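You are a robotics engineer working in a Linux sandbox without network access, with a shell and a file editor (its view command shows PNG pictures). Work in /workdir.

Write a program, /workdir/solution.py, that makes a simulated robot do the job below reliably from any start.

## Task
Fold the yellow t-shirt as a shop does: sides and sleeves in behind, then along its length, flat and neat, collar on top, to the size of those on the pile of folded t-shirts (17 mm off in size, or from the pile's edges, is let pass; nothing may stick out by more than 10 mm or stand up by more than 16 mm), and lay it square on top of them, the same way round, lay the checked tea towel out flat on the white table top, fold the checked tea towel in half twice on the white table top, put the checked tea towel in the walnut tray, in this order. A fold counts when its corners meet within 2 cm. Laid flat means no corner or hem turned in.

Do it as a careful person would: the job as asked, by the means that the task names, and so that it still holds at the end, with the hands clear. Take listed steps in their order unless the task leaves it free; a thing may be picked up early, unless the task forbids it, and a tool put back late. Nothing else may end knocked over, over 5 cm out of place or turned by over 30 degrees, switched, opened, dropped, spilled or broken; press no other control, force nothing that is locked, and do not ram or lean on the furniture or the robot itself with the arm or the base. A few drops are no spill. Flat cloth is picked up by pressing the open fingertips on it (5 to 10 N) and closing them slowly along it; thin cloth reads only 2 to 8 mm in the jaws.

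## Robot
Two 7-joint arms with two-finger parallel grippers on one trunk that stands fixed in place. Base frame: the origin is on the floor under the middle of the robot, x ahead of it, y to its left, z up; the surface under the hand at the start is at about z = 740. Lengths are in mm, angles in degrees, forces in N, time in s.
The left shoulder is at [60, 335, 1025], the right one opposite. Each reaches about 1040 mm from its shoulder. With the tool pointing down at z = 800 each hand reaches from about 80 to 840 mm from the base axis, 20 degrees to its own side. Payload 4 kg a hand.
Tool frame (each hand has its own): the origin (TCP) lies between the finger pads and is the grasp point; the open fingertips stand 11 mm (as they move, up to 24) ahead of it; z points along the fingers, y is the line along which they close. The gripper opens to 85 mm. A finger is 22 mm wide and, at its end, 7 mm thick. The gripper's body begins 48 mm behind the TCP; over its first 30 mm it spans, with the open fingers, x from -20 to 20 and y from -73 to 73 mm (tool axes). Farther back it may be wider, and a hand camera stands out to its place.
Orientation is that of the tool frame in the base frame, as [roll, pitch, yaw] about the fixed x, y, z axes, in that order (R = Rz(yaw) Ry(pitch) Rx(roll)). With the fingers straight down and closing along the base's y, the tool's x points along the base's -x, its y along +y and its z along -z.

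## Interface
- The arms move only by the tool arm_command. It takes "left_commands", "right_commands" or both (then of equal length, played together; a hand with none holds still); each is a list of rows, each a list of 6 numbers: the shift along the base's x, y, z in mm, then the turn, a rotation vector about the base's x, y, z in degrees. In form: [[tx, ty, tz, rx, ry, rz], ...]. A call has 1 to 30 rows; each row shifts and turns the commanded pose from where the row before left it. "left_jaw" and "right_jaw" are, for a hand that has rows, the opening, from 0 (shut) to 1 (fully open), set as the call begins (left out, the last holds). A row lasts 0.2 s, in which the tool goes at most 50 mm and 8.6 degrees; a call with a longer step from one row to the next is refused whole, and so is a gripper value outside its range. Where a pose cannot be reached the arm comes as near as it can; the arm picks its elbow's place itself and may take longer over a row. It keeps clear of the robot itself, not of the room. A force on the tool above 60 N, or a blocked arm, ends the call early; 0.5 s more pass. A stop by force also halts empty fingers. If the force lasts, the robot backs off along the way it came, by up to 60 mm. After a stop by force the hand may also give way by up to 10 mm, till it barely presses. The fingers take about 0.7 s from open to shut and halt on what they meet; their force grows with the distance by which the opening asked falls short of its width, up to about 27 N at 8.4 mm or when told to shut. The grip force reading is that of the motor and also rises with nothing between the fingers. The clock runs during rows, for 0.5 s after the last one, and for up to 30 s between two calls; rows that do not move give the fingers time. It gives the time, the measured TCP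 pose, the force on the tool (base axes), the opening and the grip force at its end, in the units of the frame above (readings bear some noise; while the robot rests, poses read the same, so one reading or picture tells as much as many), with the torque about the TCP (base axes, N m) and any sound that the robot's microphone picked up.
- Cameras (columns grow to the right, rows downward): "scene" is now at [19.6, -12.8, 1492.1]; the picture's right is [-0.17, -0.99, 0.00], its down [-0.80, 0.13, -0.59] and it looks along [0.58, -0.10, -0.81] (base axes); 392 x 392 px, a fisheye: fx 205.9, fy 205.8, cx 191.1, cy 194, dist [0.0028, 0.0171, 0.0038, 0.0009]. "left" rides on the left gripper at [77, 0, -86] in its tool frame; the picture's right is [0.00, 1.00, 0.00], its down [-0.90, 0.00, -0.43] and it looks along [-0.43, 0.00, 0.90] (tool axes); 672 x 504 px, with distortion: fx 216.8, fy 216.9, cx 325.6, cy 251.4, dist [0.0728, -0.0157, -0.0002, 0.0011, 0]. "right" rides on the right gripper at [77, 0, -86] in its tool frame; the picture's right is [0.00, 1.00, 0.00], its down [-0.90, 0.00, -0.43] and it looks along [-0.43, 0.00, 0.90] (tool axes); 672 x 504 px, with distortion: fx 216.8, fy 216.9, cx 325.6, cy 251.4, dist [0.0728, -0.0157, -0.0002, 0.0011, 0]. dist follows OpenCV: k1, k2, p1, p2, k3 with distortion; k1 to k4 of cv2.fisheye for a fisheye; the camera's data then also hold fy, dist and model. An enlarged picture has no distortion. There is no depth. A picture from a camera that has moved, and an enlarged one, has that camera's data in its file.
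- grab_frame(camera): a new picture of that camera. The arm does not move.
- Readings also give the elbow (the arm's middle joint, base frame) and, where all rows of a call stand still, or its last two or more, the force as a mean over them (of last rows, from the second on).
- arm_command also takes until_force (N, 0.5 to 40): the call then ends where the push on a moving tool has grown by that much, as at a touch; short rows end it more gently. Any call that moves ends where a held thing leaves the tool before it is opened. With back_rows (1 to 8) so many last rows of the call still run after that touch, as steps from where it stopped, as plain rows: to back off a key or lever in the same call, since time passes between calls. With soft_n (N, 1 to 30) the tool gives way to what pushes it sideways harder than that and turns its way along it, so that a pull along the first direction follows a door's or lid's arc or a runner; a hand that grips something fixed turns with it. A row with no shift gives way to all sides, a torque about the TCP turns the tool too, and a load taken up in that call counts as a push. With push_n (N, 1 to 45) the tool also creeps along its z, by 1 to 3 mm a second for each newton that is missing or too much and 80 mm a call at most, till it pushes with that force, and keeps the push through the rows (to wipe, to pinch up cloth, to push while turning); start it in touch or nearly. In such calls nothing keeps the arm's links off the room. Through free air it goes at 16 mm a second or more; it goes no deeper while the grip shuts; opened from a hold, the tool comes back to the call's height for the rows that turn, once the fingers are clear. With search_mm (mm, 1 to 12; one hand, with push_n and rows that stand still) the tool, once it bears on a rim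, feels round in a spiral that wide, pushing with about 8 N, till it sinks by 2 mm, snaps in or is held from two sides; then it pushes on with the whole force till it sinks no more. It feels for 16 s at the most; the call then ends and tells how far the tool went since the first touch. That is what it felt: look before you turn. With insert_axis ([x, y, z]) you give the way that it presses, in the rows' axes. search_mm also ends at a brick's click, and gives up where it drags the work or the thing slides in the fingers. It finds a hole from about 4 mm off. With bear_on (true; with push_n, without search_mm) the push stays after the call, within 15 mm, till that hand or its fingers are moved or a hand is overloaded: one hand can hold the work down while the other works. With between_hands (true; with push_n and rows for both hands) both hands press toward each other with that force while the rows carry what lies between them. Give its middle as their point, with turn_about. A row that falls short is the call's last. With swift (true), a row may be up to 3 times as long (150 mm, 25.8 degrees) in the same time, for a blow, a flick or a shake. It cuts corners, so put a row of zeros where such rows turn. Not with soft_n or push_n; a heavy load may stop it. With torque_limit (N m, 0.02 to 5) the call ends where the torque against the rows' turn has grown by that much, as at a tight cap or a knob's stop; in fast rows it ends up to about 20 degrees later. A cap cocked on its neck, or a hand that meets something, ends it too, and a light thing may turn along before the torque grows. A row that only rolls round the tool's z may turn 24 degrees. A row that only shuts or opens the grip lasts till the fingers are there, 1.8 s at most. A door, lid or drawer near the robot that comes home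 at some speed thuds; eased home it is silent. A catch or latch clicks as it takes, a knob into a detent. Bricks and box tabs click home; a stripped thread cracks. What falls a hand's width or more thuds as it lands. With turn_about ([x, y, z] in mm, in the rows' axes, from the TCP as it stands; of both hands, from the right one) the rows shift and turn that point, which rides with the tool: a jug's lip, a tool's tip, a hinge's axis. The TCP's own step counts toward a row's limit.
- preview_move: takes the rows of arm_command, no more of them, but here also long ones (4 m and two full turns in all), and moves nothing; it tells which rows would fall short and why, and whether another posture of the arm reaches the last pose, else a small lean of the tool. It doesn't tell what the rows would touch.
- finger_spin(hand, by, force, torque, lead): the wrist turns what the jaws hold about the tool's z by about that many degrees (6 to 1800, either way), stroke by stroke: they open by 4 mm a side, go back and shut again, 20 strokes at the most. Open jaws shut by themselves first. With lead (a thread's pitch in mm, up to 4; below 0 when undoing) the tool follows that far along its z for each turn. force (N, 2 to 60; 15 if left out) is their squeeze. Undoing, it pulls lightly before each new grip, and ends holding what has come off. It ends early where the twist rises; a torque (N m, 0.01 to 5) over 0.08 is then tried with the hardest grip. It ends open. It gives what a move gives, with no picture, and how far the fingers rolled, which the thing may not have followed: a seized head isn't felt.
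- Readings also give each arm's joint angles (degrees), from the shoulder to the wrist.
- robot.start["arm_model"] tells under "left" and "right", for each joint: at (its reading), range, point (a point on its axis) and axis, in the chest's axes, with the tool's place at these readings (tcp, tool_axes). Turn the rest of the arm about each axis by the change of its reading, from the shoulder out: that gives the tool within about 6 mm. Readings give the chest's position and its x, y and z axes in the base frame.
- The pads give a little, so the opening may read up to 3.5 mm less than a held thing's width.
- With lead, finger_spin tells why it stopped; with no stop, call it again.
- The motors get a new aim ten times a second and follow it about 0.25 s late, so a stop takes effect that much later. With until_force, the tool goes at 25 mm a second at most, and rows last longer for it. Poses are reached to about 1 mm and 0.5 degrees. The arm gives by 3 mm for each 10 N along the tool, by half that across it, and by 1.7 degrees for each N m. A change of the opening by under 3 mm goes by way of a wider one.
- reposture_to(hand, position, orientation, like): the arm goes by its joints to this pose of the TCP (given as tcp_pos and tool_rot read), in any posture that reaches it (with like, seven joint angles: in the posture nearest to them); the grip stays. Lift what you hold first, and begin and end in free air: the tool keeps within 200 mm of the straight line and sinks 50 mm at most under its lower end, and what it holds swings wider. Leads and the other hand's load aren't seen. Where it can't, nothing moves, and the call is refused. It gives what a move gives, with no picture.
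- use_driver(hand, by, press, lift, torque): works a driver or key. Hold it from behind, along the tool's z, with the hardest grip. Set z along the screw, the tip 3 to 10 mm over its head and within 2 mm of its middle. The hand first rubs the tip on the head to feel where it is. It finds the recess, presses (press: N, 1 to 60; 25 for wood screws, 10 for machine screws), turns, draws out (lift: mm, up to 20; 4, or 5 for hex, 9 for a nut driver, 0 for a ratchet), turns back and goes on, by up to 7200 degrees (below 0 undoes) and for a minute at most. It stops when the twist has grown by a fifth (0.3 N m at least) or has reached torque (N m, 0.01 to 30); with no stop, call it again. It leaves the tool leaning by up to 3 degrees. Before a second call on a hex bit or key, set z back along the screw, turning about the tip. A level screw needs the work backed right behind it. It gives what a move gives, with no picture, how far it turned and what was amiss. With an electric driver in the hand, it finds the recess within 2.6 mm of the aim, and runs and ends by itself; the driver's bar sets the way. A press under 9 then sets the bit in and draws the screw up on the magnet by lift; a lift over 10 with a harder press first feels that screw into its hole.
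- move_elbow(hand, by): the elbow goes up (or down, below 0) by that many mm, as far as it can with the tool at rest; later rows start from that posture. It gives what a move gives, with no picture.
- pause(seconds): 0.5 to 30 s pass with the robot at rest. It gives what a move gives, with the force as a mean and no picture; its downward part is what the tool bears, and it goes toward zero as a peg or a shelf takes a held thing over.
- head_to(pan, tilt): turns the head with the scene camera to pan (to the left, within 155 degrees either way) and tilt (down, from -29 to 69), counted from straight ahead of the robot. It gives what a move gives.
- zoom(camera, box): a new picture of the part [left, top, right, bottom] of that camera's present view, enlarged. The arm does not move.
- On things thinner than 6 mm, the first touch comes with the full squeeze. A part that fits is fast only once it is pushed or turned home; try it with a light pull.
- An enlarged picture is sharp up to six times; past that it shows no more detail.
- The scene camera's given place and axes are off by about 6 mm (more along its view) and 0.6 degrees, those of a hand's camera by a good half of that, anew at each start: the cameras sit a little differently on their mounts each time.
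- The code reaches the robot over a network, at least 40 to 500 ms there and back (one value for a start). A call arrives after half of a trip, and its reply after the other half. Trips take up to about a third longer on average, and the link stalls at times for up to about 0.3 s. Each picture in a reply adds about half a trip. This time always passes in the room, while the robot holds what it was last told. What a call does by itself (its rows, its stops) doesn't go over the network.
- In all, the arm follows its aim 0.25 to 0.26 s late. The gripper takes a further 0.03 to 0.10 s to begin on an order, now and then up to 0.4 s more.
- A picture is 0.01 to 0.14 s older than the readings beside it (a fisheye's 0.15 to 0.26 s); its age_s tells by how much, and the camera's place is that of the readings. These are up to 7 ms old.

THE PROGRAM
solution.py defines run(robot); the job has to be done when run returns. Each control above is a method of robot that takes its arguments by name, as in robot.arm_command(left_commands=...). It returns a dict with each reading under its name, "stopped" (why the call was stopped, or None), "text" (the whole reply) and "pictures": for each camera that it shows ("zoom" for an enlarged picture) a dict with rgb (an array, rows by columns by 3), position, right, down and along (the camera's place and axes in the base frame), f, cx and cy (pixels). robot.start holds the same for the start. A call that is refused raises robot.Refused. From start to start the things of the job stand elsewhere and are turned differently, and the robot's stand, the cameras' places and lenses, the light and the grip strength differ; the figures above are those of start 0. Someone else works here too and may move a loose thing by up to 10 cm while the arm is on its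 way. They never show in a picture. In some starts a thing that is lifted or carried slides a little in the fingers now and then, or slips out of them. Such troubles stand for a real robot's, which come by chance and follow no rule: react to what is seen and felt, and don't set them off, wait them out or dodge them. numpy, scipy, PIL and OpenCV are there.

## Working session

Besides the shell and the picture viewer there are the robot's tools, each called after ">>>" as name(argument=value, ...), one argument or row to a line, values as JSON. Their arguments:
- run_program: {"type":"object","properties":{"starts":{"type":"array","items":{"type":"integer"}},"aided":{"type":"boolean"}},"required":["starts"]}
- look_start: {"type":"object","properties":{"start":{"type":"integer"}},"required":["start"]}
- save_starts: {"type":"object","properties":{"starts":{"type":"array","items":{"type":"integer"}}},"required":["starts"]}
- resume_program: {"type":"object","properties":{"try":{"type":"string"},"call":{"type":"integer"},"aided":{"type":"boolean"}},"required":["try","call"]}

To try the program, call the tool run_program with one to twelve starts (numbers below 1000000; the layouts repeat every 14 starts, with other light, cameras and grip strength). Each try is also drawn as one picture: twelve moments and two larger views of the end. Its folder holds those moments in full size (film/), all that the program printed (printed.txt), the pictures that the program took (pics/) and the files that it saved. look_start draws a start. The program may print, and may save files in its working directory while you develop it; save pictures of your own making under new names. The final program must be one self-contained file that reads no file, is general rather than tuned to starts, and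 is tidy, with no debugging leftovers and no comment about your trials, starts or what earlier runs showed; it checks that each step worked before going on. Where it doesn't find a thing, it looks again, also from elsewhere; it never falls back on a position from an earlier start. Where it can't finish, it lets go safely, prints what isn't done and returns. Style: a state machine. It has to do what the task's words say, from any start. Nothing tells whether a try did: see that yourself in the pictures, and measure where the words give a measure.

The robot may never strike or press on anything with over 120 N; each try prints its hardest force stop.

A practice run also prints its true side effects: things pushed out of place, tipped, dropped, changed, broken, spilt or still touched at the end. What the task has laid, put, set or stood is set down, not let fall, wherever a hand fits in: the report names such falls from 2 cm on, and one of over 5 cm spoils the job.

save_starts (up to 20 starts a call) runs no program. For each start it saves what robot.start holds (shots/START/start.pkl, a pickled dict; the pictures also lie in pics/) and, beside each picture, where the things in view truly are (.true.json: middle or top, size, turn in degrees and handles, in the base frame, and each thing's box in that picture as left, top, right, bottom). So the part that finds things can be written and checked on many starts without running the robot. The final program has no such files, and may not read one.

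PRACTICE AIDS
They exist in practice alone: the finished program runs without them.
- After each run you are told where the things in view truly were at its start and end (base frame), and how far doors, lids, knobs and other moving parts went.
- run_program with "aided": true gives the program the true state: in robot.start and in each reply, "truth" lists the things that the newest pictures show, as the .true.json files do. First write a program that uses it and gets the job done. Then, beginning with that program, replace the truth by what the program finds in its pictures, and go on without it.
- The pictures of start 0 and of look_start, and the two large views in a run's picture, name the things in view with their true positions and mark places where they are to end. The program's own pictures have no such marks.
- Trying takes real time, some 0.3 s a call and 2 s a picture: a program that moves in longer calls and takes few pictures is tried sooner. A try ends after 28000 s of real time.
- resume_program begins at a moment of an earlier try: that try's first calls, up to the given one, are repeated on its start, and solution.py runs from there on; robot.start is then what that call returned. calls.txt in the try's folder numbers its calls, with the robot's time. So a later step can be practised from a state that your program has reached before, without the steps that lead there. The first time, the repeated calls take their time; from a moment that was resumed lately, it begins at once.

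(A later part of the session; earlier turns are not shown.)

```bash
cd /workdir; cat src/a*.py src/b*.py
```

```text
"""Fold a crumpled t-shirt onto its pile; spread a tea towel, fold it and put it in a tray."""
import contextlib
import functools
import itertools
from collections import Counter

import cv2
import numpy as np
from scipy import ndimage, optimize, special
from scipy.spatial import cKDTree
from scipy.spatial.transform import Rotation

HANDS = ("left", "right")
SIDE = {"left": 1.0, "right": -1.0}
TABLE_DEPTH = 690.0
CHECK = 21.0
TOWEL_SIZE = np.array([436.0, 294.0])
TRAY_HEIGHT, TRAY_FLOOR = 30.0, 6.0


class Setback(Exception):
    """A step did not work; the state machine lets go, looks again and retries."""


class OutOfReach(Setback):
    """A move was not begun, because the hands cannot make it."""


# ---------------------------------------------------------------- plane geometry

def norm(v):
    return np.linalg.norm(v, axis=-1)


def unit(v):
    v = np.asarray(v, float)
    return v / (norm(v)[..., None] + 1e-9)


def ray(degrees):
    a = np.radians(degrees)
    return np.stack([np.cos(a), np.sin(a)], axis=-1)


def heading(v):
    v = np.asarray(v, float)
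    return np.degrees(np.arctan2(v[..., 1], v[..., 0]))


def wrap(degrees, period=360.0):
    return (degrees + period / 2) % period - period / 2


def left_of(v):
    return np.stack([-v[..., 1], v[..., 0]], axis=-1)


class Frame:
    """A place and a heading on the table."""

    def __init__(self, origin, angle):
        self.origin = np.array(origin[:2], float)
        self.angle = float(angle)
        self.axes = np.array([ray(self.angle), ray(self.angle + 90)])

    def world(self, points):
        return self.origin + np.asarray(points, float) @ self.axes

    def local(self, points):
        return (np.asarray(points, float) - self.origin) @ self.axes.T

    def moved(self, along, aside=0.0, turn=0.0):
        return Frame(self.world([along, aside]), self.angle + turn)

    def toward(self, other, part):
        return Frame(self.origin + part * (other.origin - self.origin),
                     self.angle + part * wrap(other.angle - self.angle))


class Box(Frame):
    """A rectangle on the table; size[0] runs along its heading."""

    def __init__(self, origin, angle, size):
        super().__init__(origin, angle)
        self.size = np.array(size, float)

    def corners(self, margin=0.0):
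        signs = np.array([[1, 1], [-1, 1], [-1, -1], [1, -1]])
        return self.world(signs * (self.size / 2 + margin))

    def beyond(self, points):
        """How far points lie outside the rectangle (negative inside)."""
        return (np.abs(self.local(points)) - self.size / 2).max(axis=-1)


def steered(start, goal, count=8):
    """Frames from one to another, each of which moves along its heading, forward or backward."""
    pull = norm(goal.origin - start.origin) / 3 * np.sign(start.local(goal.origin)[0])
    a, b, c, d = start.origin, start.world([pull, 0]), goal.world([-pull, 0]), goal.origin
    t = np.linspace(0, 1, count + 1)[:, None]
    places = (1 - t) ** 3 * a + 3 * t * (1 - t) * ((1 - t) * b + t * c) + t ** 3 * d
    ways = (1 - t) ** 2 * (b - a) + 2 * t * (1 - t) * (c - b) + t ** 2 * (d - c)
    return [Frame(place, start.angle + wrap(heading(way * pull) - start.angle)) for place, way in zip(places, ways)]


def resample(polygon, step):
    """Evenly spaced points round a closed polygon."""
    loop = np.vstack([polygon, polygon[:1]])
    arc = np.r_[0, np.cumsum(norm(np.diff(loop, axis=0)))]
    at = np.linspace(0, arc[-1], max(8, round(arc[-1] / step)), endpoint=False)
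    return np.c_[np.interp(at, arc, loop[:, 0]), np.interp(at, arc, loop[:, 1])]


# ---------------------------------------------------------------- arms
# A hand pose is [x, y, height, yaw, lean_x, lean_y]: the middle of the shut fingertips,
# their lowest point's height over the table, the heading of the camera's side, and the
# angle by which the fingers lean from straight down toward x and y.

SHOULDER = {hand: np.array([60.0, 335.0 * SIDE[hand], 1025.0]) for hand in HANDS}
UPPER_ARM, FOREARM, WRIST_TO_TIP, TCP_TO_TIP = 421.0, 314.0, 334.0, 24.0
MIN_STRETCH, MAX_STRETCH, MAX_WRIST_BEND = 300.0, 712.0, 108.0
MAX_LEAN, MAX_LEAN_BACK = 50.0, 35.0
FULL_OPENING = 85.0
ROW_MM, ROW_DEG = 49.0, 8.4
SETTLE = 3
EMPTY_JAWS, ONE_LAYER, TWO_LAYERS, FRONT_AND_BACK, FIRM_GRIP = 0.9, 0.6, 1.75, 2.45, 14.0
ARM_GAP = 14.0
HAND_SPHERES = np.array([[0, 0, -15, 22], [0, 35, -75, 35], [0, -35, -75, 35], [0, 0, -140, 45], [0, 0, -200, 48],
                         [0, 0, -265, 50], [80, 0, -115, 32], [60, 0, -190, 45], [-40, 0, -105, 28]])
SPHERE_RADII = np.r_[HAND_SPHERES[:, 3], [58] * 7]


def pose(xy, height, yaw, lean=(0.0, 0.0)):
    return np.array([xy[0], xy[1], height, yaw, lean[0], lean[1]], float)


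def raised(p, by):
    return p + [0, 0, by, 0, 0, 0]


def pointing(lean):
    """Direction of the fingers for a lean."""
    a = np.radians(norm(lean))[..., None]
    return np.concatenate([unit(lean) * np.sin(a), -np.cos(a)], axis=-1)


def lean_rotation(lean):
    return Rotation.from_rotvec([lean[1], -lean[0], 0], degrees=True)


def tool_rotation(p):
    return lean_rotation(p[4:]) * Rotation.from_euler("xyz", [180, 0, p[3]], degrees=True)


def finger_dip(axes, opening=0.0):
    """How far the lowest corner of a finger lies under the middle of the shut tips."""
    return 11 * abs(axes[2, 0]) + (opening / 2 + 7) * abs(axes[2, 1])


def finger_retreat(opening):
    """How far the fingertips draw back as the jaws open."""
    return max(0.0, 56.5 - np.sqrt(57.15 ** 2 - (opening / 2 - 5) ** 2))


class Arms:
    """Moves the fingertips of both hands along paths of hand poses."""

    def __init__(self, robot):
        self.robot = robot
        self.reading = robot.start
        self.table_z = 740.0
        self.at = {hand: np.zeros(6) for hand in HANDS}
        self.jaws = dict.fromkeys(HANDS, FULL_OPENING)
        self.sync()

    # -- readings

    def call(self, name, **arguments):
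        try:
            reply = getattr(self.robot, name)(**arguments)
        except self.robot.Refused as refusal:
            raise Setback(f"{name} was refused: {refusal}") from refusal
        if "left_tcp_pos" in reply:
            self.reading = reply
        return reply

    def measured(self, hand):
        """Middle of the shut fingertips and the tool's rotation, as read."""
        turn = Rotation.from_euler("xyz", self.reading[hand + "_tool_rot"], degrees=True)
        return self.reading[hand + "_tcp_pos"] + turn.apply([0, 0, TCP_TO_TIP]), turn

    def sync(self, hands=HANDS):
        for hand in hands:
            tip, turn = self.measured(hand)
            axes = turn.as_matrix()
            lean = unit(axes[:2, 2]) * np.degrees(np.arccos(np.clip(-axes[2, 2], -1, 1)))
            yaw = heading((lean_rotation(lean).inv() * turn).apply([1, 0, 0]))
            roll = -SIDE[hand] * self.reading[hand + "_joint angles"][6]
            near = heading(tip - SHOULDER[hand]) + roll
            height = tip[2] - finger_dip(axes) - self.table_z
            self.at[hand] = pose(tip, height, near + wrap(yaw - near), lean)

    def width(self, hand):
        return self.reading[hand + "_gripper_width"]

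    def force(self, hand):
        return np.array(self.reading.get(hand + "_mean force", self.reading[hand + "_contact_force"]))

    def holds(self, hand):
        return EMPTY_JAWS < self.width(hand) and self.jaws[hand] == 0

    # -- a rough model of the arm, elbow up

    def posture(self, hand, p, lean):
        """Elbow, wrist and whether the arm reaches, for one or many leans."""
        fingers = pointing(lean)
        wrist = p[:3] + [0, 0, self.table_z] - WRIST_TO_TIP * fingers
        span = norm(wrist - SHOULDER[hand])[..., None]
        out = (wrist - SHOULDER[hand]) / span
        up = unit([0, 0, 1] - out * out[..., 2:])
        along = np.minimum((span ** 2 + UPPER_ARM ** 2 - FOREARM ** 2) / (2 * span), UPPER_ARM)
        elbow = SHOULDER[hand] + out * along + up * np.sqrt(UPPER_ARM ** 2 - along ** 2)
        bend = (unit(wrist - elbow) * fingers).sum(axis=-1)
        sideways = abs((left_of(unit(out[..., :2])) * fingers[..., :2]).sum(axis=-1))
        fits = (span[..., 0] <= MAX_STRETCH) & (norm((span * out)[..., :2]) >= MIN_STRETCH - 70 * sideways)
        return elbow, wrist, fits & (bend >= np.cos(np.radians(MAX_WRIST_BEND)))

    def within_reach(self, hand, p):
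        """The pose, leaning to or from the shoulder as much as the reach needs."""
        extra = np.arange(-70, 95, 0.5)
        leans = p[4:] + extra[:, None] * unit(p[:2] - SHOULDER[hand][:2])
        reaches = self.posture(hand, p, leans)[2]
        return np.r_[p[:4], leans[np.where(reaches, abs(extra), 200 + abs(extra - 60)).argmin()]]

    def spheres(self, hand, p):
        """Centres of the spheres that enclose a hand and its forearm."""
        elbow, wrist, _ = self.posture(hand, p, p[4:])
        on_tool = tool_rotation(p).apply(HAND_SPHERES[:, :3]) + p[:3] + [0, 0, self.table_z]
        return np.vstack([on_tool, np.linspace(wrist, elbow, len(SPHERE_RADII) - len(on_tool))])

    # -- moving

    def tcp(self, p):
        turn = tool_rotation(p)
        axes = turn.as_matrix()
        return p[:3] + [0, 0, self.table_z + finger_dip(axes)] - TCP_TO_TIP * axes[:, 2], turn

    def row(self, a, b):
        (from_place, from_turn), (to_place, to_turn) = self.tcp(a), self.tcp(b)
        return np.r_[to_place - from_place, (to_turn * from_turn.inv()).as_rotvec(degrees=True)]

    def rows(self, path, hands, scale=1.0):
        """Rows for a path: a list of {hand: pose, "step": mm a row}. Also its last poses."""
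        rows = {hand: [] for hand in hands}
        aim = {hand: self.at[hand] for hand in hands}
        now = dict(aim)
        for way in path:
            goal = {hand: way.get(hand, aim[hand]) for hand in hands}
            travel = max(norm(goal[hand][:3] - aim[hand][:3]) for hand in hands)
            count = max(1, int(np.ceil(travel / way.get("step", ROW_MM * scale))))
            for _ in range(6):
                poses = {hand: [now[hand]] + [self.within_reach(hand, p) for p in
                                              np.linspace(aim[hand], goal[hand], count + 1)[1:]]
                         for hand in hands}
                steps = np.array([[self.row(a, b) for a, b in itertools.pairwise(poses[hand])]
                                  for hand in hands])
                load = np.maximum(norm(steps[..., :3]) / ROW_MM, norm(steps[..., 3:]) / ROW_DEG)
                load = load.max(axis=0) / scale
                if np.median(load) <= 1:
                    break
                count = int(np.ceil(count * np.median(load) * 1.02))
            for hand, of_hand in zip(hands, steps):
                for step, parts in zip(of_hand, np.maximum(1, np.ceil(load)).astype(int)):
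                    rows[hand] += [(step / parts).tolist()] * parts
            aim, now = goal, {hand: poses[hand][-1] for hand in hands}
        return rows, now

    def move(self, *path, jaws=None, rest=0, **options):
        """Follow a path, then rest for some rows. jaws: {hand: opening in mm}, set first."""
        jaws = jaws or {}
        self.jaws.update(jaws)
        hands = [hand for hand in HANDS if hand in jaws or any(hand in way for way in path)]
        rows, end = self.rows(path, hands, 2.9 if options.get("swift") else 1.0)
        rows = {hand: rows[hand] + [[0.0] * 6] * rest for hand in hands}
        openings = {hand + "_jaw": float(np.clip(w / FULL_OPENING, 0, 1)) for hand, w in jaws.items()}
        for first in range(0, len(rows[hands[0]]), 30):
            commands = {hand + "_commands": rows[hand][first:first + 30] for hand in hands}
            reply = self.call("arm_command", **commands, **openings, **options)
            openings = {}
            fell_short = "out of reach" in reply["text"]
            if reply["stopped"] or fell_short:
                self.sync(hands)
                if "until_force" in options and not fell_short:
                    return reply
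                if path and "left the tool" in reply["text"] and all(self.jaws[hand] for hand in hands):
                    return self.move(path[-1], rest=1, **options)
                raise Setback(reply["stopped"] or "a hand fell short of its path")
        self.at.update(end)
        if "push_n" in options:
            self.sync(hands)
        return self.reading

    def can_follow(self, plan):
        path = [{hand: raised(track[0], 110) for hand, track in plan.items()}, *as_path(plan)]
        for scale in (4, 8, 16):
            rows, _ = self.rows(path, list(plan), scale)
            if max(map(len, rows.values())) <= 30:
                break
        reply = self.call("preview_move", **{hand + "_commands": rows[hand][:30] for hand in plan})
        return "fall short" not in reply["text"]

    def rest_pose(self, hand):
        return pose([380, 520 * SIDE[hand]], 260, 0)

    def reset_posture(self, hand):
        """Go by the joints to the resting pose, with the wrist in the middle of its range."""
        place, turn = self.tcp(self.rest_pose(hand))
        self.call("reposture_to", hand=hand, position=place.tolist(),
                  orientation=turn.as_euler("xyz", degrees=True).tolist(),
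                  like=[-30, 12, 0, 102, 0, 66, 30])
        self.sync([hand])

    def withdraw(self, hands=HANDS):
        """Take the hands up and out of the head camera's view."""
        away = [hand for hand in hands if norm(self.at[hand] - self.rest_pose(hand)) > 25]
        if away:
            self.move({hand: raised(self.at[hand], max(0, 130 - self.at[hand][2])) for hand in away},
                      {hand: self.rest_pose(hand) for hand in away}, rest=1)
            self.sync(away)
        for hand in away:
            elbow = self.posture(hand, self.at[hand], self.at[hand][4:])[0]
            joints = self.reading[hand + "_joint angles"]
            if norm(elbow - self.reading[hand + "_elbow"]) > 70 or abs(joints[2]) > 60 or joints[5] < 0:
                self.reset_posture(hand)

    def feel_height(self, spot, above):
        """Height of what lies at a spot, felt with the shut fingertips."""
        (hand, track), = self.choose([[pose(spot, above, 0)]], 90).items()
        self.hover({hand: track[0]}, 0, 40)
        self.move({hand: track[0]}, rest=1)
        self.move({hand: raised(track[0], -above), "step": 3}, until_force=3)
        height = self.at[hand][2]
        self.move({hand: raised(track[0], 40)})
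        return height

    # -- choosing hands and wrist angles

    def variants(self, hand, track, slack):
        """(cost, track, spheres) for the ways a hand can pinch at track[0] and follow the rest."""
        found = []
        tilts = np.arange(-MAX_LEAN_BACK, MAX_LEAN + 1)
        for twist, half_turns in itertools.product({0, slack / 2, -slack / 2, slack, -slack}, range(-3, 4)):
            turned = np.array(track) + [0, 0, 0, twist + 180 * half_turns, 0, 0]
            roll = np.abs(turned[:, 3] - heading(turned[:, :2] - SHOULDER[hand][:2])).max()
            camera = ray(turned[:, 3])
            possible = tilts[self.posture(hand, turned[0], tilts[:, None] * camera[0])[2]]
            for extra in (0, 12, -12, 25, -25) if roll <= 160 and len(possible) else ():
                forward = (turned[:, 4:] * camera).sum(axis=1)
                wanted = np.clip(forward + extra, -MAX_LEAN_BACK, MAX_LEAN)
                tilted = turned.copy()
                tilted[:, 4:] += (wanted - forward)[:, None] * camera
                tilted[0, 4:] = possible[np.abs(possible - wanted[0]).argmin()] * camera[0]
                forced = [norm(self.within_reach(hand, tilted[i]) - turned[i]) for i in (0, -1)]
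                cost = 0.5 * abs(twist) + forced[0] + 0.7 * forced[1] + 0.05 * roll + max(0, roll - 125)
                found.append((cost + 0.1 * abs(extra), tilted))
        return [(cost, track, np.array([self.spheres(hand, self.within_reach(hand, p)) for p in track]))
                for cost, track in sorted(found, key=lambda variant: variant[0])[:30]]

    def plans(self, tracks, slack=20.0, orders=None):
        """(cost, {hand: track}) for one or two equally long tracks, cheapest first."""
        found = []
        for order in orders or itertools.permutations(HANDS, len(tracks)):
            options = [self.variants(hand, track, slack) for hand, track in zip(order, tracks)]
            for choice in itertools.product(*options):
                costs, chosen, spheres = zip(*choice)
                gap = forearm_gap = np.inf
                if len(choice) == 2:
                    apart = norm(spheres[0][:, :, None] - spheres[1][:, None]).min(axis=0)
                    gaps = apart - SPHERE_RADII[:, None] - SPHERE_RADII
                    gap, forearm_gap = gaps.min(), min(gaps[-5:].min(), gaps[:, -5:].min())
                if gap >= ARM_GAP and forearm_gap >= 2 * ARM_GAP:
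                    cramped = 0.5 * max(0, 50 - gap) + 2 * max(0, 45 - forearm_gap)
                    found.append((sum(costs) + cramped, dict(zip(order, chosen))))
        return sorted(found, key=lambda plan: plan[0])

    def first_workable(self, plans):
        """A cheap one of the (cost, plan) that the robot says it can follow; the hands swap roles in turn."""
        by_roles = {}
        for _, plan in sorted(plans, key=lambda plan: plan[0]):
            by_roles.setdefault(tuple(plan), []).append(plan)
        for rank, ranked in itertools.product((0, 1, 3, 7, 15, 30, 60, 100), by_roles.values()):
            if rank < len(ranked) and self.can_follow(ranked[rank]):
                return ranked[rank]
        raise OutOfReach("no way to reach that")

    def choose(self, tracks, slack=20.0):
        return self.first_workable(self.plans(tracks, slack))

    # -- cloth

    def hover(self, poses, opening, height=110.0):
        self.move({hand: raised(p, height) for hand, p in poses.items()}, jaws=dict.fromkeys(poses, opening), rest=1)
        self.sync(poses)

    def bear(self, hands, press, **options):
        """Let fingertips that nearly touch sink till they press."""
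        for _ in range(4):
            self.move({hand: self.at[hand] for hand in hands}, rest=2, push_n=press, **options)
            if min(self.force(hand)[2] for hand in hands) > 0.4 * press:
                break

    def pinch(self, poses, opening=36.0, press=7.0):
        """Press the open fingertips on the cloth and shut them along it; an empty hand tries wider."""
        for wider in (0, 8, 16):
            drop = finger_retreat(opening + wider)
            self.move({hand: raised(p, 14 - drop) for hand, p in poses.items()},
                      {hand: raised(p, 2 - drop) for hand, p in poses.items()})
            self.bear(poses, press)
            self.shut(poses, press)
            poses = {hand: p for hand, p in poses.items() if not self.holds(hand)}
            if not poses:
                return
            self.move({hand: raised(p, 16) for hand, p in poses.items()},
                      jaws=dict.fromkeys(poses, opening + wider + 8), rest=1)
        self.check_hold(poses)

    def shut(self, hands, press):
        self.move(jaws=dict.fromkeys(hands, 0), rest=1, push_n=press)
        for _ in range(2):
            weak = [hand for hand in hands if self.reading[hand + "_finger_force"] < FIRM_GRIP]
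            for opening in (3.2, 0) if weak else ():
                self.move(jaws=dict.fromkeys(weak, opening), rest=1)

    def slide(self, plan, press):
        """Press the fingertips lightly on what lies under them and shift them as the plan's tracks do."""
        tracks = {hand: self.at[hand] + (track - track[0]) * [1, 1, 0, 1, 0, 0] for hand, track in plan.items()}
        self.move(*as_path(tracks, 0, 1) * 2, *as_path(tracks, 1, step=10), push_n=press)

    def check_hold(self, hands):
        for hand in hands:
            if not self.holds(hand):
                raise Setback(f"the {hand} hand is empty")

    def let_go(self, hands, opening=30.0, away=None, rise=12.0):
        """Open the jaws and draw the fingers out, shifting by away[hand] on the way up."""
        away = away or {}
        axes = {hand: tool_rotation(self.at[hand]).as_matrix() for hand in hands}
        self.move({hand: raised(self.at[hand], finger_dip(axes[hand], opening) - finger_dip(axes[hand]))
                   for hand in hands}, jaws=dict.fromkeys(hands, opening), rest=1)
        out = {hand: self.at[hand] + pose(away.get(hand, (0, 0)), rise, 0) for hand in hands}
        self.move({**out, "step": 20}, {hand: raised(p, 80) for hand, p in out.items()})


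def as_path(plan, first=0, last=None, **extra):
    """The waypoints of a plan as a path."""
    count = len(next(iter(plan.values())))
    return [{**{hand: track[i] for hand, track in plan.items()}, **extra} for i in range(count)[first:last]]
```

```bash
cd /workdir; cat src/c*.py src/d*.py
```

```text
# ---------------------------------------------------------------- head camera

class Picture:
    """An enlarged picture, which has no distortion, with its camera's corrected place."""

    def __init__(self, data, correction):
        self.data = data
        self.position = data["position"] + correction[:3]
        axes = np.array([data["right"], data["down"], data["along"]])
        self.axes = Rotation.from_rotvec(correction[3:], degrees=True).apply(axes)

    def pixels(self, points):
        seen = (points - self.position) @ self.axes.T
        return seen[..., :2] / seen[..., 2:] * self.data["f"] + [self.data["cx"], self.data["cy"]]

    def colours(self, points):
        """Colours at a grid of points in space, and which of the points are in the picture."""
        rgb = self.data["rgb"]
        pixels = self.pixels(points).astype(np.float32)
        inside = ((pixels >= 0) & (pixels <= np.array(rgb.shape[1::-1]) - 1)).all(axis=-1)
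        return cv2.remap(rgb, pixels, None, cv2.INTER_CUBIC, borderMode=cv2.BORDER_REPLICATE), inside


class TopView:
    """A part of the table redrawn as from above: far is up, left is left."""

    def __init__(self, low, high, mm, height, camera):
        self.high, self.mm, self.height, self.camera = np.array(high, float), mm, height, camera
        self.shape = tuple(np.ceil((self.high - low) / mm).astype(int))
        self.points = self.high - np.moveaxis(np.indices(self.shape), 0, -1) * mm
        self.rgb = self.value = self.warmth = self.yellowness = None

    def paint(self, rgb):
        """Take colours that are scaled so that the table is grey."""
        self.rgb = rgb
        logs = np.log(cv2.GaussianBlur(rgb, (0, 0), 0.8) + 0.03)
        self.value = rgb.max(axis=-1)
        self.warmth = logs[..., 0] - logs[..., 1]
        self.yellowness = logs[..., 1] - logs[..., 2]

    def place(self, columns_rows):
        return self.high - np.asarray(columns_rows, float)[..., ::-1] * self.mm

    def pixel(self, points):
        return ((self.high - points) / self.mm)[..., ::-1]

    def read(self, image, points):
        at = np.moveaxis(self.pixel(np.atleast_2d(points))[..., ::-1], -1, 0)
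        return ndimage.map_coordinates(image, at, order=0 if image.dtype == bool else 1, mode="nearest")

    def disc(self, radius):
        size = 2 * max(1, round(radius / self.mm)) + 1
        return cv2.getStructuringElement(cv2.MORPH_ELLIPSE, (size, size))

    def opened(self, mask, radius):
        return cv2.morphologyEx(mask.astype(np.uint8), cv2.MORPH_OPEN, self.disc(radius)) > 0

    def closed(self, mask, radius):
        return cv2.morphologyEx(mask.astype(np.uint8), cv2.MORPH_CLOSE, self.disc(radius)) > 0

    def grown(self, mask, radius):
        return cv2.dilate(mask.astype(np.uint8), self.disc(radius)) > 0

    def blurred(self, image, sigma):
        return cv2.GaussianBlur(image.astype(np.float32), (0, 0), sigma / self.mm)

    def filled(self, polygon):
        corners = np.round(self.pixel(polygon) * 8).astype(np.int32)
        return cv2.fillPoly(np.zeros(self.shape, np.uint8), [corners], 1, shift=3) > 0

    def area(self, mask):
        return mask.sum() * self.mm ** 2

    def outline(self, mask, step=2.0):
        """The mask's border, counter-clockwise as seen from above."""
        contours, _ = cv2.findContours(mask.astype(np.uint8), cv2.RETR_EXTERNAL, cv2.CHAIN_APPROX_NONE)
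        border = self.place(max(contours, key=cv2.contourArea)[:, 0])
        if cv2.contourArea(border.astype(np.float32), oriented=True) < 0:
            border = border[::-1]
        border = resample(ndimage.gaussian_filter1d(border, 1.5, axis=0, mode="wrap"), step)
        return border + outward(border) * self.mm / 2

    def at_height(self, points, height):
        """Where things seen at these points are, if they are that high over the table."""
        shrink = (self.camera[2] - np.asarray(height, float)) / (self.camera[2] - self.height)
        return self.camera[:2] + (points - self.camera[:2]) * shrink[..., None]

    def footprint(self, mask, near_height, far_height):
        """Outline of a thick thing: its near side is seen at its foot, its far side at its top."""
        border = self.outline(mask)
        facing = (outward(border) * unit(border - self.camera[:2])).sum(axis=1)
        return self.at_height(border, np.interp(facing, [-0.15, 0.15], [near_height, far_height]))


def outward(border, reach=3):
    return -left_of(unit(np.roll(border, -reach, axis=0) - np.roll(border, reach, axis=0)))


def main_patch(mask, weight=None):
    """The connected part of a mask with the most weight, holes filled."""
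    labels, count = ndimage.label(mask)
    if count == 0:
        return mask
    sums = ndimage.sum_labels(mask if weight is None else weight, labels, range(1, count + 1))
    return ndimage.binary_fill_holes(labels == 1 + sums.argmax())


class Eye:
    """Looks with the head camera, which is aimed once and then calibrated on the fingertips."""

    def __init__(self, arms):
        self.arms = arms
        self.correction = np.zeros(6)
        self.grey = None
        arms.call("head_to", pan=0, tilt=50)
        self.wide = arms.call("grab_frame", camera="scene")["pictures"]["scene"]

    def camera(self):
        """The camera's place, its height counted from the table."""
        return self.wide["position"] + self.correction[:3] - [0, 0, self.arms.table_z]

    def picture(self, points):
        """An enlarged picture that shows these points in space."""
        wide = self.wide
        seen = (points - wide["position"]) @ np.array([wide["right"], wide["down"], wide["along"]]).T
        angle = np.arctan2(norm(seen[:, :2]), seen[:, 2])
        bent = angle * (1 + sum(k * angle ** (2 * i + 2) for i, k in enumerate(wide["dist"])))
        pixels = unit(seen[:, :2]) * bent[:, None] * wide["f"] + [wide["cx"], wide["cy"]]
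        middle = (pixels.min(axis=0) + pixels.max(axis=0)) / 2
        half = max(28, np.ptp(pixels, axis=0).max() / 2 + 4)
        box = np.clip(np.r_[middle - half, middle + half], 0, len(wide["rgb"])).round()
        reply = self.arms.call("zoom", camera="scene", box=box.astype(int).tolist())
        return Picture(reply["pictures"]["zoom"], self.correction)

    def top_view(self, low, high, mm=1.0, height=0.0, tile=400.0):
        """Put a top view together from pictures that each show about tile mm of the table."""
        low, high = np.array(low, float), np.array(high, float)
        counts = np.ceil((high - low) / [1.25 * tile, tile]).astype(int)
        pictures = []
        for cell in np.ndindex(*counts):
            corners = low + (cell + np.array([[0, 0], [0, 1], [1, 0], [1, 1]])) * (high - low) / counts
            pictures.append(self.picture(np.c_[corners, [self.arms.table_z + height] * 4]))
        return self.compose(pictures, TopView(low, high, mm, height, self.camera()))

    def compose(self, pictures, view):
        points = np.dstack([view.points, np.full(view.shape, self.arms.table_z + view.height)])
        rgb = np.zeros(view.shape + (3,), np.float32)
        nearest = np.full(view.shape, np.inf)
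        for picture in pictures:
            colours, inside = picture.colours(points)
            off_centre = np.abs(picture.pixels(points) - len(picture.data["rgb"]) / 2).max(axis=-1)
            better = inside & (off_centre < nearest)
            rgb[better], nearest[better] = colours[better], off_centre[better]
        view.paint(rgb / self.table_colour(rgb[np.isfinite(nearest)]).astype(np.float32))
        return view

    def table_colour(self, colours):
        """The table's colour among these: the commonest bright tint at first, later the like of it."""
        colours = colours[::5] + 1.0
        tints = -np.diff(np.log(colours), axis=1)
        if self.grey is None:
            bright = colours.min(axis=1) >= np.median(colours.min(axis=1))
            self.grey = np.median(colours[bright], axis=0)
        alike = norm(tints + np.diff(np.log(self.grey))) < 0.08
        return np.median(colours[alike], axis=0) if alike.mean() > 0.03 else self.grey

    def fingertip(self, hand):
        """(picture data, true point, its pixel) for the end of the dark line between the shut pads."""
        tip, turn = self.arms.measured(hand)
        side, across, down = turn.as_matrix().T
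        mark, mm = tip - 11 * side, 0.25
        picture = self.picture(mark + np.array([[-25], [25]]))
        grid = np.arange(-45, 30, mm)[:, None, None] * down + np.arange(-30, 30, mm)[:, None] * across
        grey = cv2.GaussianBlur(picture.colours(mark + grid)[0].mean(axis=-1), (0, 0), 1) + 8
        ridge = np.minimum(np.roll(grey, 9, axis=1), np.roll(grey, -9, axis=1)) - grey
        ridge[:, :9] = ridge[:, -9:] = 0
        row, column = np.unravel_index(ndimage.uniform_filter1d(ridge, 72, axis=0).argmax(), ridge.shape)
        line = ridge[:, max(0, column - 2):column + 3].max(axis=1)
        strength = np.median(line[max(0, row - 30):row + 30])
        if strength < 0.12 * grey[row, column]:
            return None
        end = row + np.argmax(np.cumsum(line[row:] - strength / 2))
        return picture.data, mark, picture.pixels(mark + grid[end, column])

    def calibrate(self, sightings):
        def errors(correction):
            misses = [(Picture(data, correction).pixels(mark) - pixel) / data["f"] * norm(mark - data["position"])
                      for data, mark, pixel in sightings]
            return np.r_[np.ravel(misses) / 0.6, correction / [7, 7, 7, 0.7, 0.7, 0.7]]

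        self.correction = optimize.least_squares(errors, self.correction, loss="soft_l1", f_scale=1.5).x


# ---------------------------------------------------------------- finding things

def fit_box(border):
    """The rectangle that a roughly rectangular outline follows; its heading runs along its length."""
    (x, y), size, angle = cv2.minAreaRect(border.astype(np.float32))
    box = Box((x, y), angle, size) if size[0] >= size[1] else Box((x, y), angle + 90, size[::-1])

    def errors(v):
        return Box(v[:2], v[2], v[3:]).beyond(border)

    v = optimize.least_squares(errors, np.r_[box.origin, box.angle, box.size], loss="cauchy", f_scale=2).x
    return Box(v[:2], v[2], v[3:])


def bounding_box(border, angle):
    local = Frame((0, 0), angle).local(border)
    middle = (local.min(axis=0) + local.max(axis=0)) / 2
    return Box(Frame((0, 0), angle).world(middle), angle, np.ptp(local, axis=0))


def find_table(view):
    xs, ys = np.moveaxis(view.points, -1, 0)
    plain = (np.hypot(view.warmth, view.yellowness) < 0.1) & (view.value > 0.45)
    white = main_patch(view.opened(plain & (xs < xs.max() - 150), 8))
    if view.area(white) < 2e5:
        raise Setback("the white table top is not in view")
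    near = np.median(np.where(white, xs, np.inf).min(axis=0)[white.any(axis=0)]) + 14
    right, left = (sign * np.median(np.where(white, sign * ys, np.inf).min(axis=1)[white.any(axis=1)])
                   for sign in (1, -1))
    return Box((near + TABLE_DEPTH / 2, (left + right) / 2), 0, (TABLE_DEPTH, left - right))


def shirt_mask(view, table):
    yellow = (view.yellowness > 0.45) & (view.yellowness > 1.5 * view.warmth) & (view.warmth > -0.1)
    return main_patch(view.opened(yellow & (table.beyond(view.points) < 60), 1.5))


def red_checks(view):
    return (view.warmth > 0.55) & (view.yellowness < 0.4 * view.warmth) & (view.value > 0.45)


def find_tray(view, table):
    brown = (view.warmth > 0.12) & (view.yellowness > -0.2) & (view.yellowness < 0.55) & (view.value < 0.8)
    brown &= table.beyond(view.points) < 8
    wood = main_patch(view.opened(ndimage.binary_fill_holes(view.closed(brown, 3)), 12), view.opened(brown, 16))
    if view.area(wood) < 2.5e4:
        raise Setback("the tray is not in view")
    hull = cv2.convexHull(view.points[wood].astype(np.float32))[:, 0]
    return fit_box(view.footprint(view.filled(hull), 0, TRAY_HEIGHT))


def collar_first(border):
    """The rectangle round a folded shirt, headed toward the end that the shoulders and neck notch."""
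    angle = fit_box(border).angle
    for _ in range(2):
        box = bounding_box(border, angle)
        local = box.local(border)
        sides = [local[(abs(local[:, 0]) < 0.36 * box.size[0]) & (sign * local[:, 1] > 0.3 * box.size[1])]
                 for sign in (1, -1)]
        slopes = [np.polyfit(*side.T, 1)[0] for side in sides if len(side) > 5]
        angle += np.degrees(np.arctan(np.mean(slopes or [0])))
    box = bounding_box(border, angle)
    local = box.local(border)
    notch = [-box.beyond(border[sign * local[:, 0] > 0.3 * box.size[0]]).mean() for sign in (1, -1)]
    return bounding_box(border, wrap(angle + (180 if notch[1] > notch[0] else 0)))


def pile_colours(view, table):
    return (np.hypot(view.warmth, view.yellowness) > 0.2) & (view.warmth < 0) & (table.beyond(view.points) < -8)


def find_pile(view, table, height):
    cool = pile_colours(view, table)
    pile = main_patch(view.opened(cool, 12))
    if view.area(pile) < 2e4:
        raise Setback("the pile is not in view")
    hue = np.degrees(np.arctan2(view.yellowness, -view.warmth))
    top = main_patch(view.opened(cool & view.grown(pile, 12) & (abs(hue - np.median(hue[pile])) < 35), 2))
    return collar_first(view.footprint(top, height - 11, height - 11))


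# ---------------------------------------------------------------- reading the towel

def towel_mask(view, table):
    """Red and pink checks, and the white ones that lie between them."""
    red = view.opened(red_checks(view) & (table.beyond(view.points) < 60), 1.5)
    tinted = (view.warmth > 0.14) & (view.yellowness < 0.55 * view.warmth)
    tinted &= view.grown(red, 1.3 * CHECK) & (view.value > 0.45) | view.grown(red, 3 * CHECK) & (view.value > 0.75)
    half = round(0.68 * CHECK / view.mm)
    padded = np.pad(view.opened(tinted, 1).astype(np.uint8), half + 1)
    bridged = padded.copy()
    for angle in range(0, 180, 10):
        line = np.zeros((2 * half + 1, 2 * half + 1), np.uint8)
        end = np.round(half * ray(angle)).astype(int)
        cv2.line(line, (half - end).tolist(), (half + end).tolist(), 1)
        bridged |= cv2.morphologyEx(padded, cv2.MORPH_CLOSE, line | line[::-1, ::-1])
    return main_patch(bridged[half + 1:-half - 1, half + 1:-half - 1] > 0, red)


def bright_part(view, mask):
    """A flat towel's mask without the dull wood beside it."""
    return main_patch(view.opened(mask & (view.value > 0.55 * np.median(view.value[mask])), 3))


def with_white_hems(view, mask, table):
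    """The mask, grown to the smoothest line along which the brightness steps down to the table."""
    border = view.outline(view.closed(mask, 6), 1.5)
    normals = unit(ndimage.gaussian_filter1d(outward(border), 4, axis=0, mode="wrap"))
    offsets = np.arange(-3, 15, 0.5)

    def across(shift):
        return border[:, None] + (offsets + shift)[:, None] * normals[:, None]

    red = np.log(view.blurred(view.rgb[..., 0], 0.7) + 0.05)
    step = np.clip(view.read(red, across(-1.5)) - view.read(red, across(1.5)), 0, 0.25)
    not_table_edge = (table.beyond(across(5)) < 0) | (table.beyond(across(-6)) > 0)
    score = step * not_table_edge - 0.002 * abs(offsets)
    score -= np.clip(view.read(view.warmth * (view.value > 0.55), across(3)) - 0.1, 0, 0.2)
    bend = 0.03 * abs(offsets - offsets[:, None])
    totals = [score[0]]
    for row in score[1:]:
        totals.append(row + (totals[-1] - bend).max(axis=1))
    chosen = [totals[-1].argmax()]
    for total in totals[-2::-1]:
        chosen.append((total - bend[chosen[-1]]).argmax())
    return view.filled(border + (offsets[chosen[::-1], None] - view.mm) * normals)


class Cloth:
    """A cloth as it is seen lying on the table."""

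    STEP = 2.0

    def __init__(self, view, mask, near_height=1.0, far_height=2.0):
        self.view, self.mask = view, mask
        self.border = view.footprint(mask, near_height, far_height)
        self.area = cv2.contourArea(self.border.astype(np.float32))
        self.centre = view.points[mask].mean(axis=0)

    def extreme(self, direction):
        return self.border[(self.border @ direction).argmax()]

    def closest(self, point):
        return self.border[norm(self.border - point).argmin()]

    def inward(self, point, radius=45.0):
        """Direction from a point of the outline into the cloth."""
        cloth = self.view.points[self.mask]
        near = cloth[norm(cloth - point) < radius]
        return unit((near.mean(axis=0) if len(near) else self.centre) - point)

    def tip_grip(self, tip, depth):
        """(point, yaw) for a pinch across a tip of the outline."""
        inward = self.inward(tip)
        return tip + depth * inward, heading(inward)

    def crossing(self, frame, aside):
        """Where the cloth begins and ends on a line that runs along a frame's heading."""
        local = frame.local(self.border)
        along = local[abs(local[:, 1] - aside) < 6, 0]
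        if not len(along):
            raise Setback("the cloth is not where it is to be folded")
        return along.min(), along.max()

    def side(self, frame, sign, spare=(30, 55)):
        """The line that the left (1) or right (-1) side follows in a frame, and how far it strays from it."""
        local = frame.local(self.border)
        low, high = local.min(axis=0), local.max(axis=0)
        local = local[(local[:, 0] > low[0] + spare[0]) & (local[:, 0] < high[0] - spare[1])]
        local = local[sign * (local[:, 1] - (low[1] + high[1]) / 2) > 0]
        if len(local) < 20:
            raise Setback("the cloth has lost its shape")
        line = np.polyfit(*local.T, 1)
        return line, abs(local[:, 1] - np.polyval(line, local[:, 0])).max()


class Towel(Cloth):
    """Its hems run with the checks, so they can be told from most folds."""

    def __init__(self, view, mask, table, thickness=2.0):
        super().__init__(view, with_white_hems(view, mask, table), thickness / 3, thickness)
        down, right = np.gradient(view.blurred(np.sqrt(np.clip(view.warmth, 0.02, 1)), 1.5))
        slope = (down + 1j * right) * ~view.grown(~self.mask, 4)
        weave = slope ** 4 / (abs(slope) ** 2 + 1e-12)
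        self.weave = [view.blurred(part, 3) for part in (weave.real, weave.imag, abs(weave))]
        self.box = fit_box(self.border)
        self.corners = special.softmax(ray(self.box.angle + np.arange(45, 360, 90)) @ self.border.T / 2, 1) @ self.border

    def along(self, index, mm):
        """The point that far along the outline from one of its points."""
        return self.border[(index + np.round(np.divide(mm, self.STEP)).astype(int)) % len(self.border)]

    def tips(self):
        """Indices of the points at which the outline turns sharply."""
        index = np.arange(len(self.border))
        turn = sum(wrap(heading(self.along(index, mm) - self.border) - heading(self.border - self.along(index, -mm)))
                   for mm in (16, 32, 48)) / 3
        return index[(turn == ndimage.maximum_filter1d(turn, 41, mode="wrap")) & (turn > 28)]

    def with_checks(self, start, end):
        """1 where the checks just inside a stretch of the outline run along it, 0 where they run askew."""
        strip = np.linspace(start, end, 40)[:, None] + np.arange(4, 30, 3)[:, None] * left_of(unit(end - start))
        real, imaginary, total = (self.view.read(part, strip).sum() for part in self.weave)
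        askew = wrap(heading([real, imaginary]) / 4 - heading(end - start), 90)
        return np.exp(-(askew / 12) ** 2) * min(1.0, np.hypot(real, imaginary) / (0.14 * total + 1e-9))

    def corner_likeness(self, tip):
        a, b, c, d = self.along(tip, [-70, -14, 14, 70])
        square = np.exp(-((wrap(heading(d - c) - heading(b - a)) - 90) / 28) ** 2)
        return square * min(self.with_checks(a, b), self.with_checks(c, d))

    def hem_likeness(self, first, last):
        """From 0 to 1, how much the outline from one tip to another is straight and runs with the checks."""
        start, end = self.border[[first, last]]
        between = np.roll(self.border, -first, axis=0)[:(last - first) % len(self.border) + 1]
        bulge = -Frame(start, heading(end - start)).local(between)[:, 1]
        thirds = between[np.linspace(0, len(between) - 1, 4).astype(int)]
        checks = np.mean([self.with_checks(*part) for part in itertools.pairwise(thirds)])
        return checks * np.exp(-(bulge.max() / 32) ** 2 - (bulge.min() / 55) ** 2)

    def hems(self):
        """(score, end, end) for the stretches that may be a whole hem, likeliest first."""
        corner = {tip: self.corner_likeness(tip) for tip in self.tips()}
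        found = []
        for first, last in itertools.permutations(corner, 2):
            length = norm(self.border[first] - self.border[last])
            if 190 < length < TOWEL_SIZE[0] + 20:
                whole = np.exp(-(abs(length + 8 - TOWEL_SIZE).min() / 28) ** 2)
                ends = corner[first] + corner[last] + 0.7 * whole + length / 1400
                found.append((ends * self.hem_likeness(first, last), *self.border[[first, last]]))
        return sorted(found, key=lambda hem: -hem[0])

    def side_lengths(self):
        """Between the corners: a row of length and width for each pair of opposite sides."""
        return norm(self.corners - np.roll(self.corners, -1, axis=0)).reshape(2, 2)

    def side_lines(self):
        """The lines that the ends (0) and the sides (1) of the box follow, by (axis, sign)."""
        local = self.box.local(self.border)
        lines = {}
        for axis, sign in itertools.product((0, 1), (1, -1)):
            side = local[(sign * local[:, axis] > 0) & (abs(local[:, 1 - axis]) < 0.35 * self.box.size[1 - axis])]
            lines[axis, sign] = np.polyfit(side[:, 1 - axis], side[:, axis], 1)
        return lines

    def skew(self):
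        """By how much the first diagonal is longer than the second, going by the sides and by the corners."""
        slant = sum(slope for slope, _ in self.side_lines().values())
        by_sides = slant * TOWEL_SIZE.prod() / norm(TOWEL_SIZE)
        return 0.6 * by_sides - 0.4 * np.diff(norm(self.corners[:2] - self.corners[2:]))[0]

    def bluntness(self):
        """By how much each corner is broader than a right angle would be."""
        tips = (Frame(corner, self.box.angle + 45 + 90 * i).local(self.border) for i, corner in enumerate(self.corners))
        return np.array([np.ptp(tip[tip[:, 0] > -9, 1]) / 2 - 9 for tip in tips])

    def end(self, way):
        """The two corners that lie toward a heading, the one with the greater y first."""
        corners = np.array([self.extreme(ray(way + turn)) for turn in (45, -45)])
        return corners[np.argsort(-corners[:, 1])]

    def corner_losses(self):
        """How far the cloth falls short of each point at which two of its sides would meet."""
        local, lines = self.box.local(self.border), self.side_lines()
        losses = []
        for a, b in ((1, 1), (-1, 1), (-1, -1), (1, -1)):
            meet = np.linalg.solve([[1, -lines[0, a][0]], [-lines[1, b][0], 1]], [lines[0, a][1], lines[1, b][1]])
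            losses.append(((meet - local) @ unit([a, b])).min())
        return np.array(losses)
```

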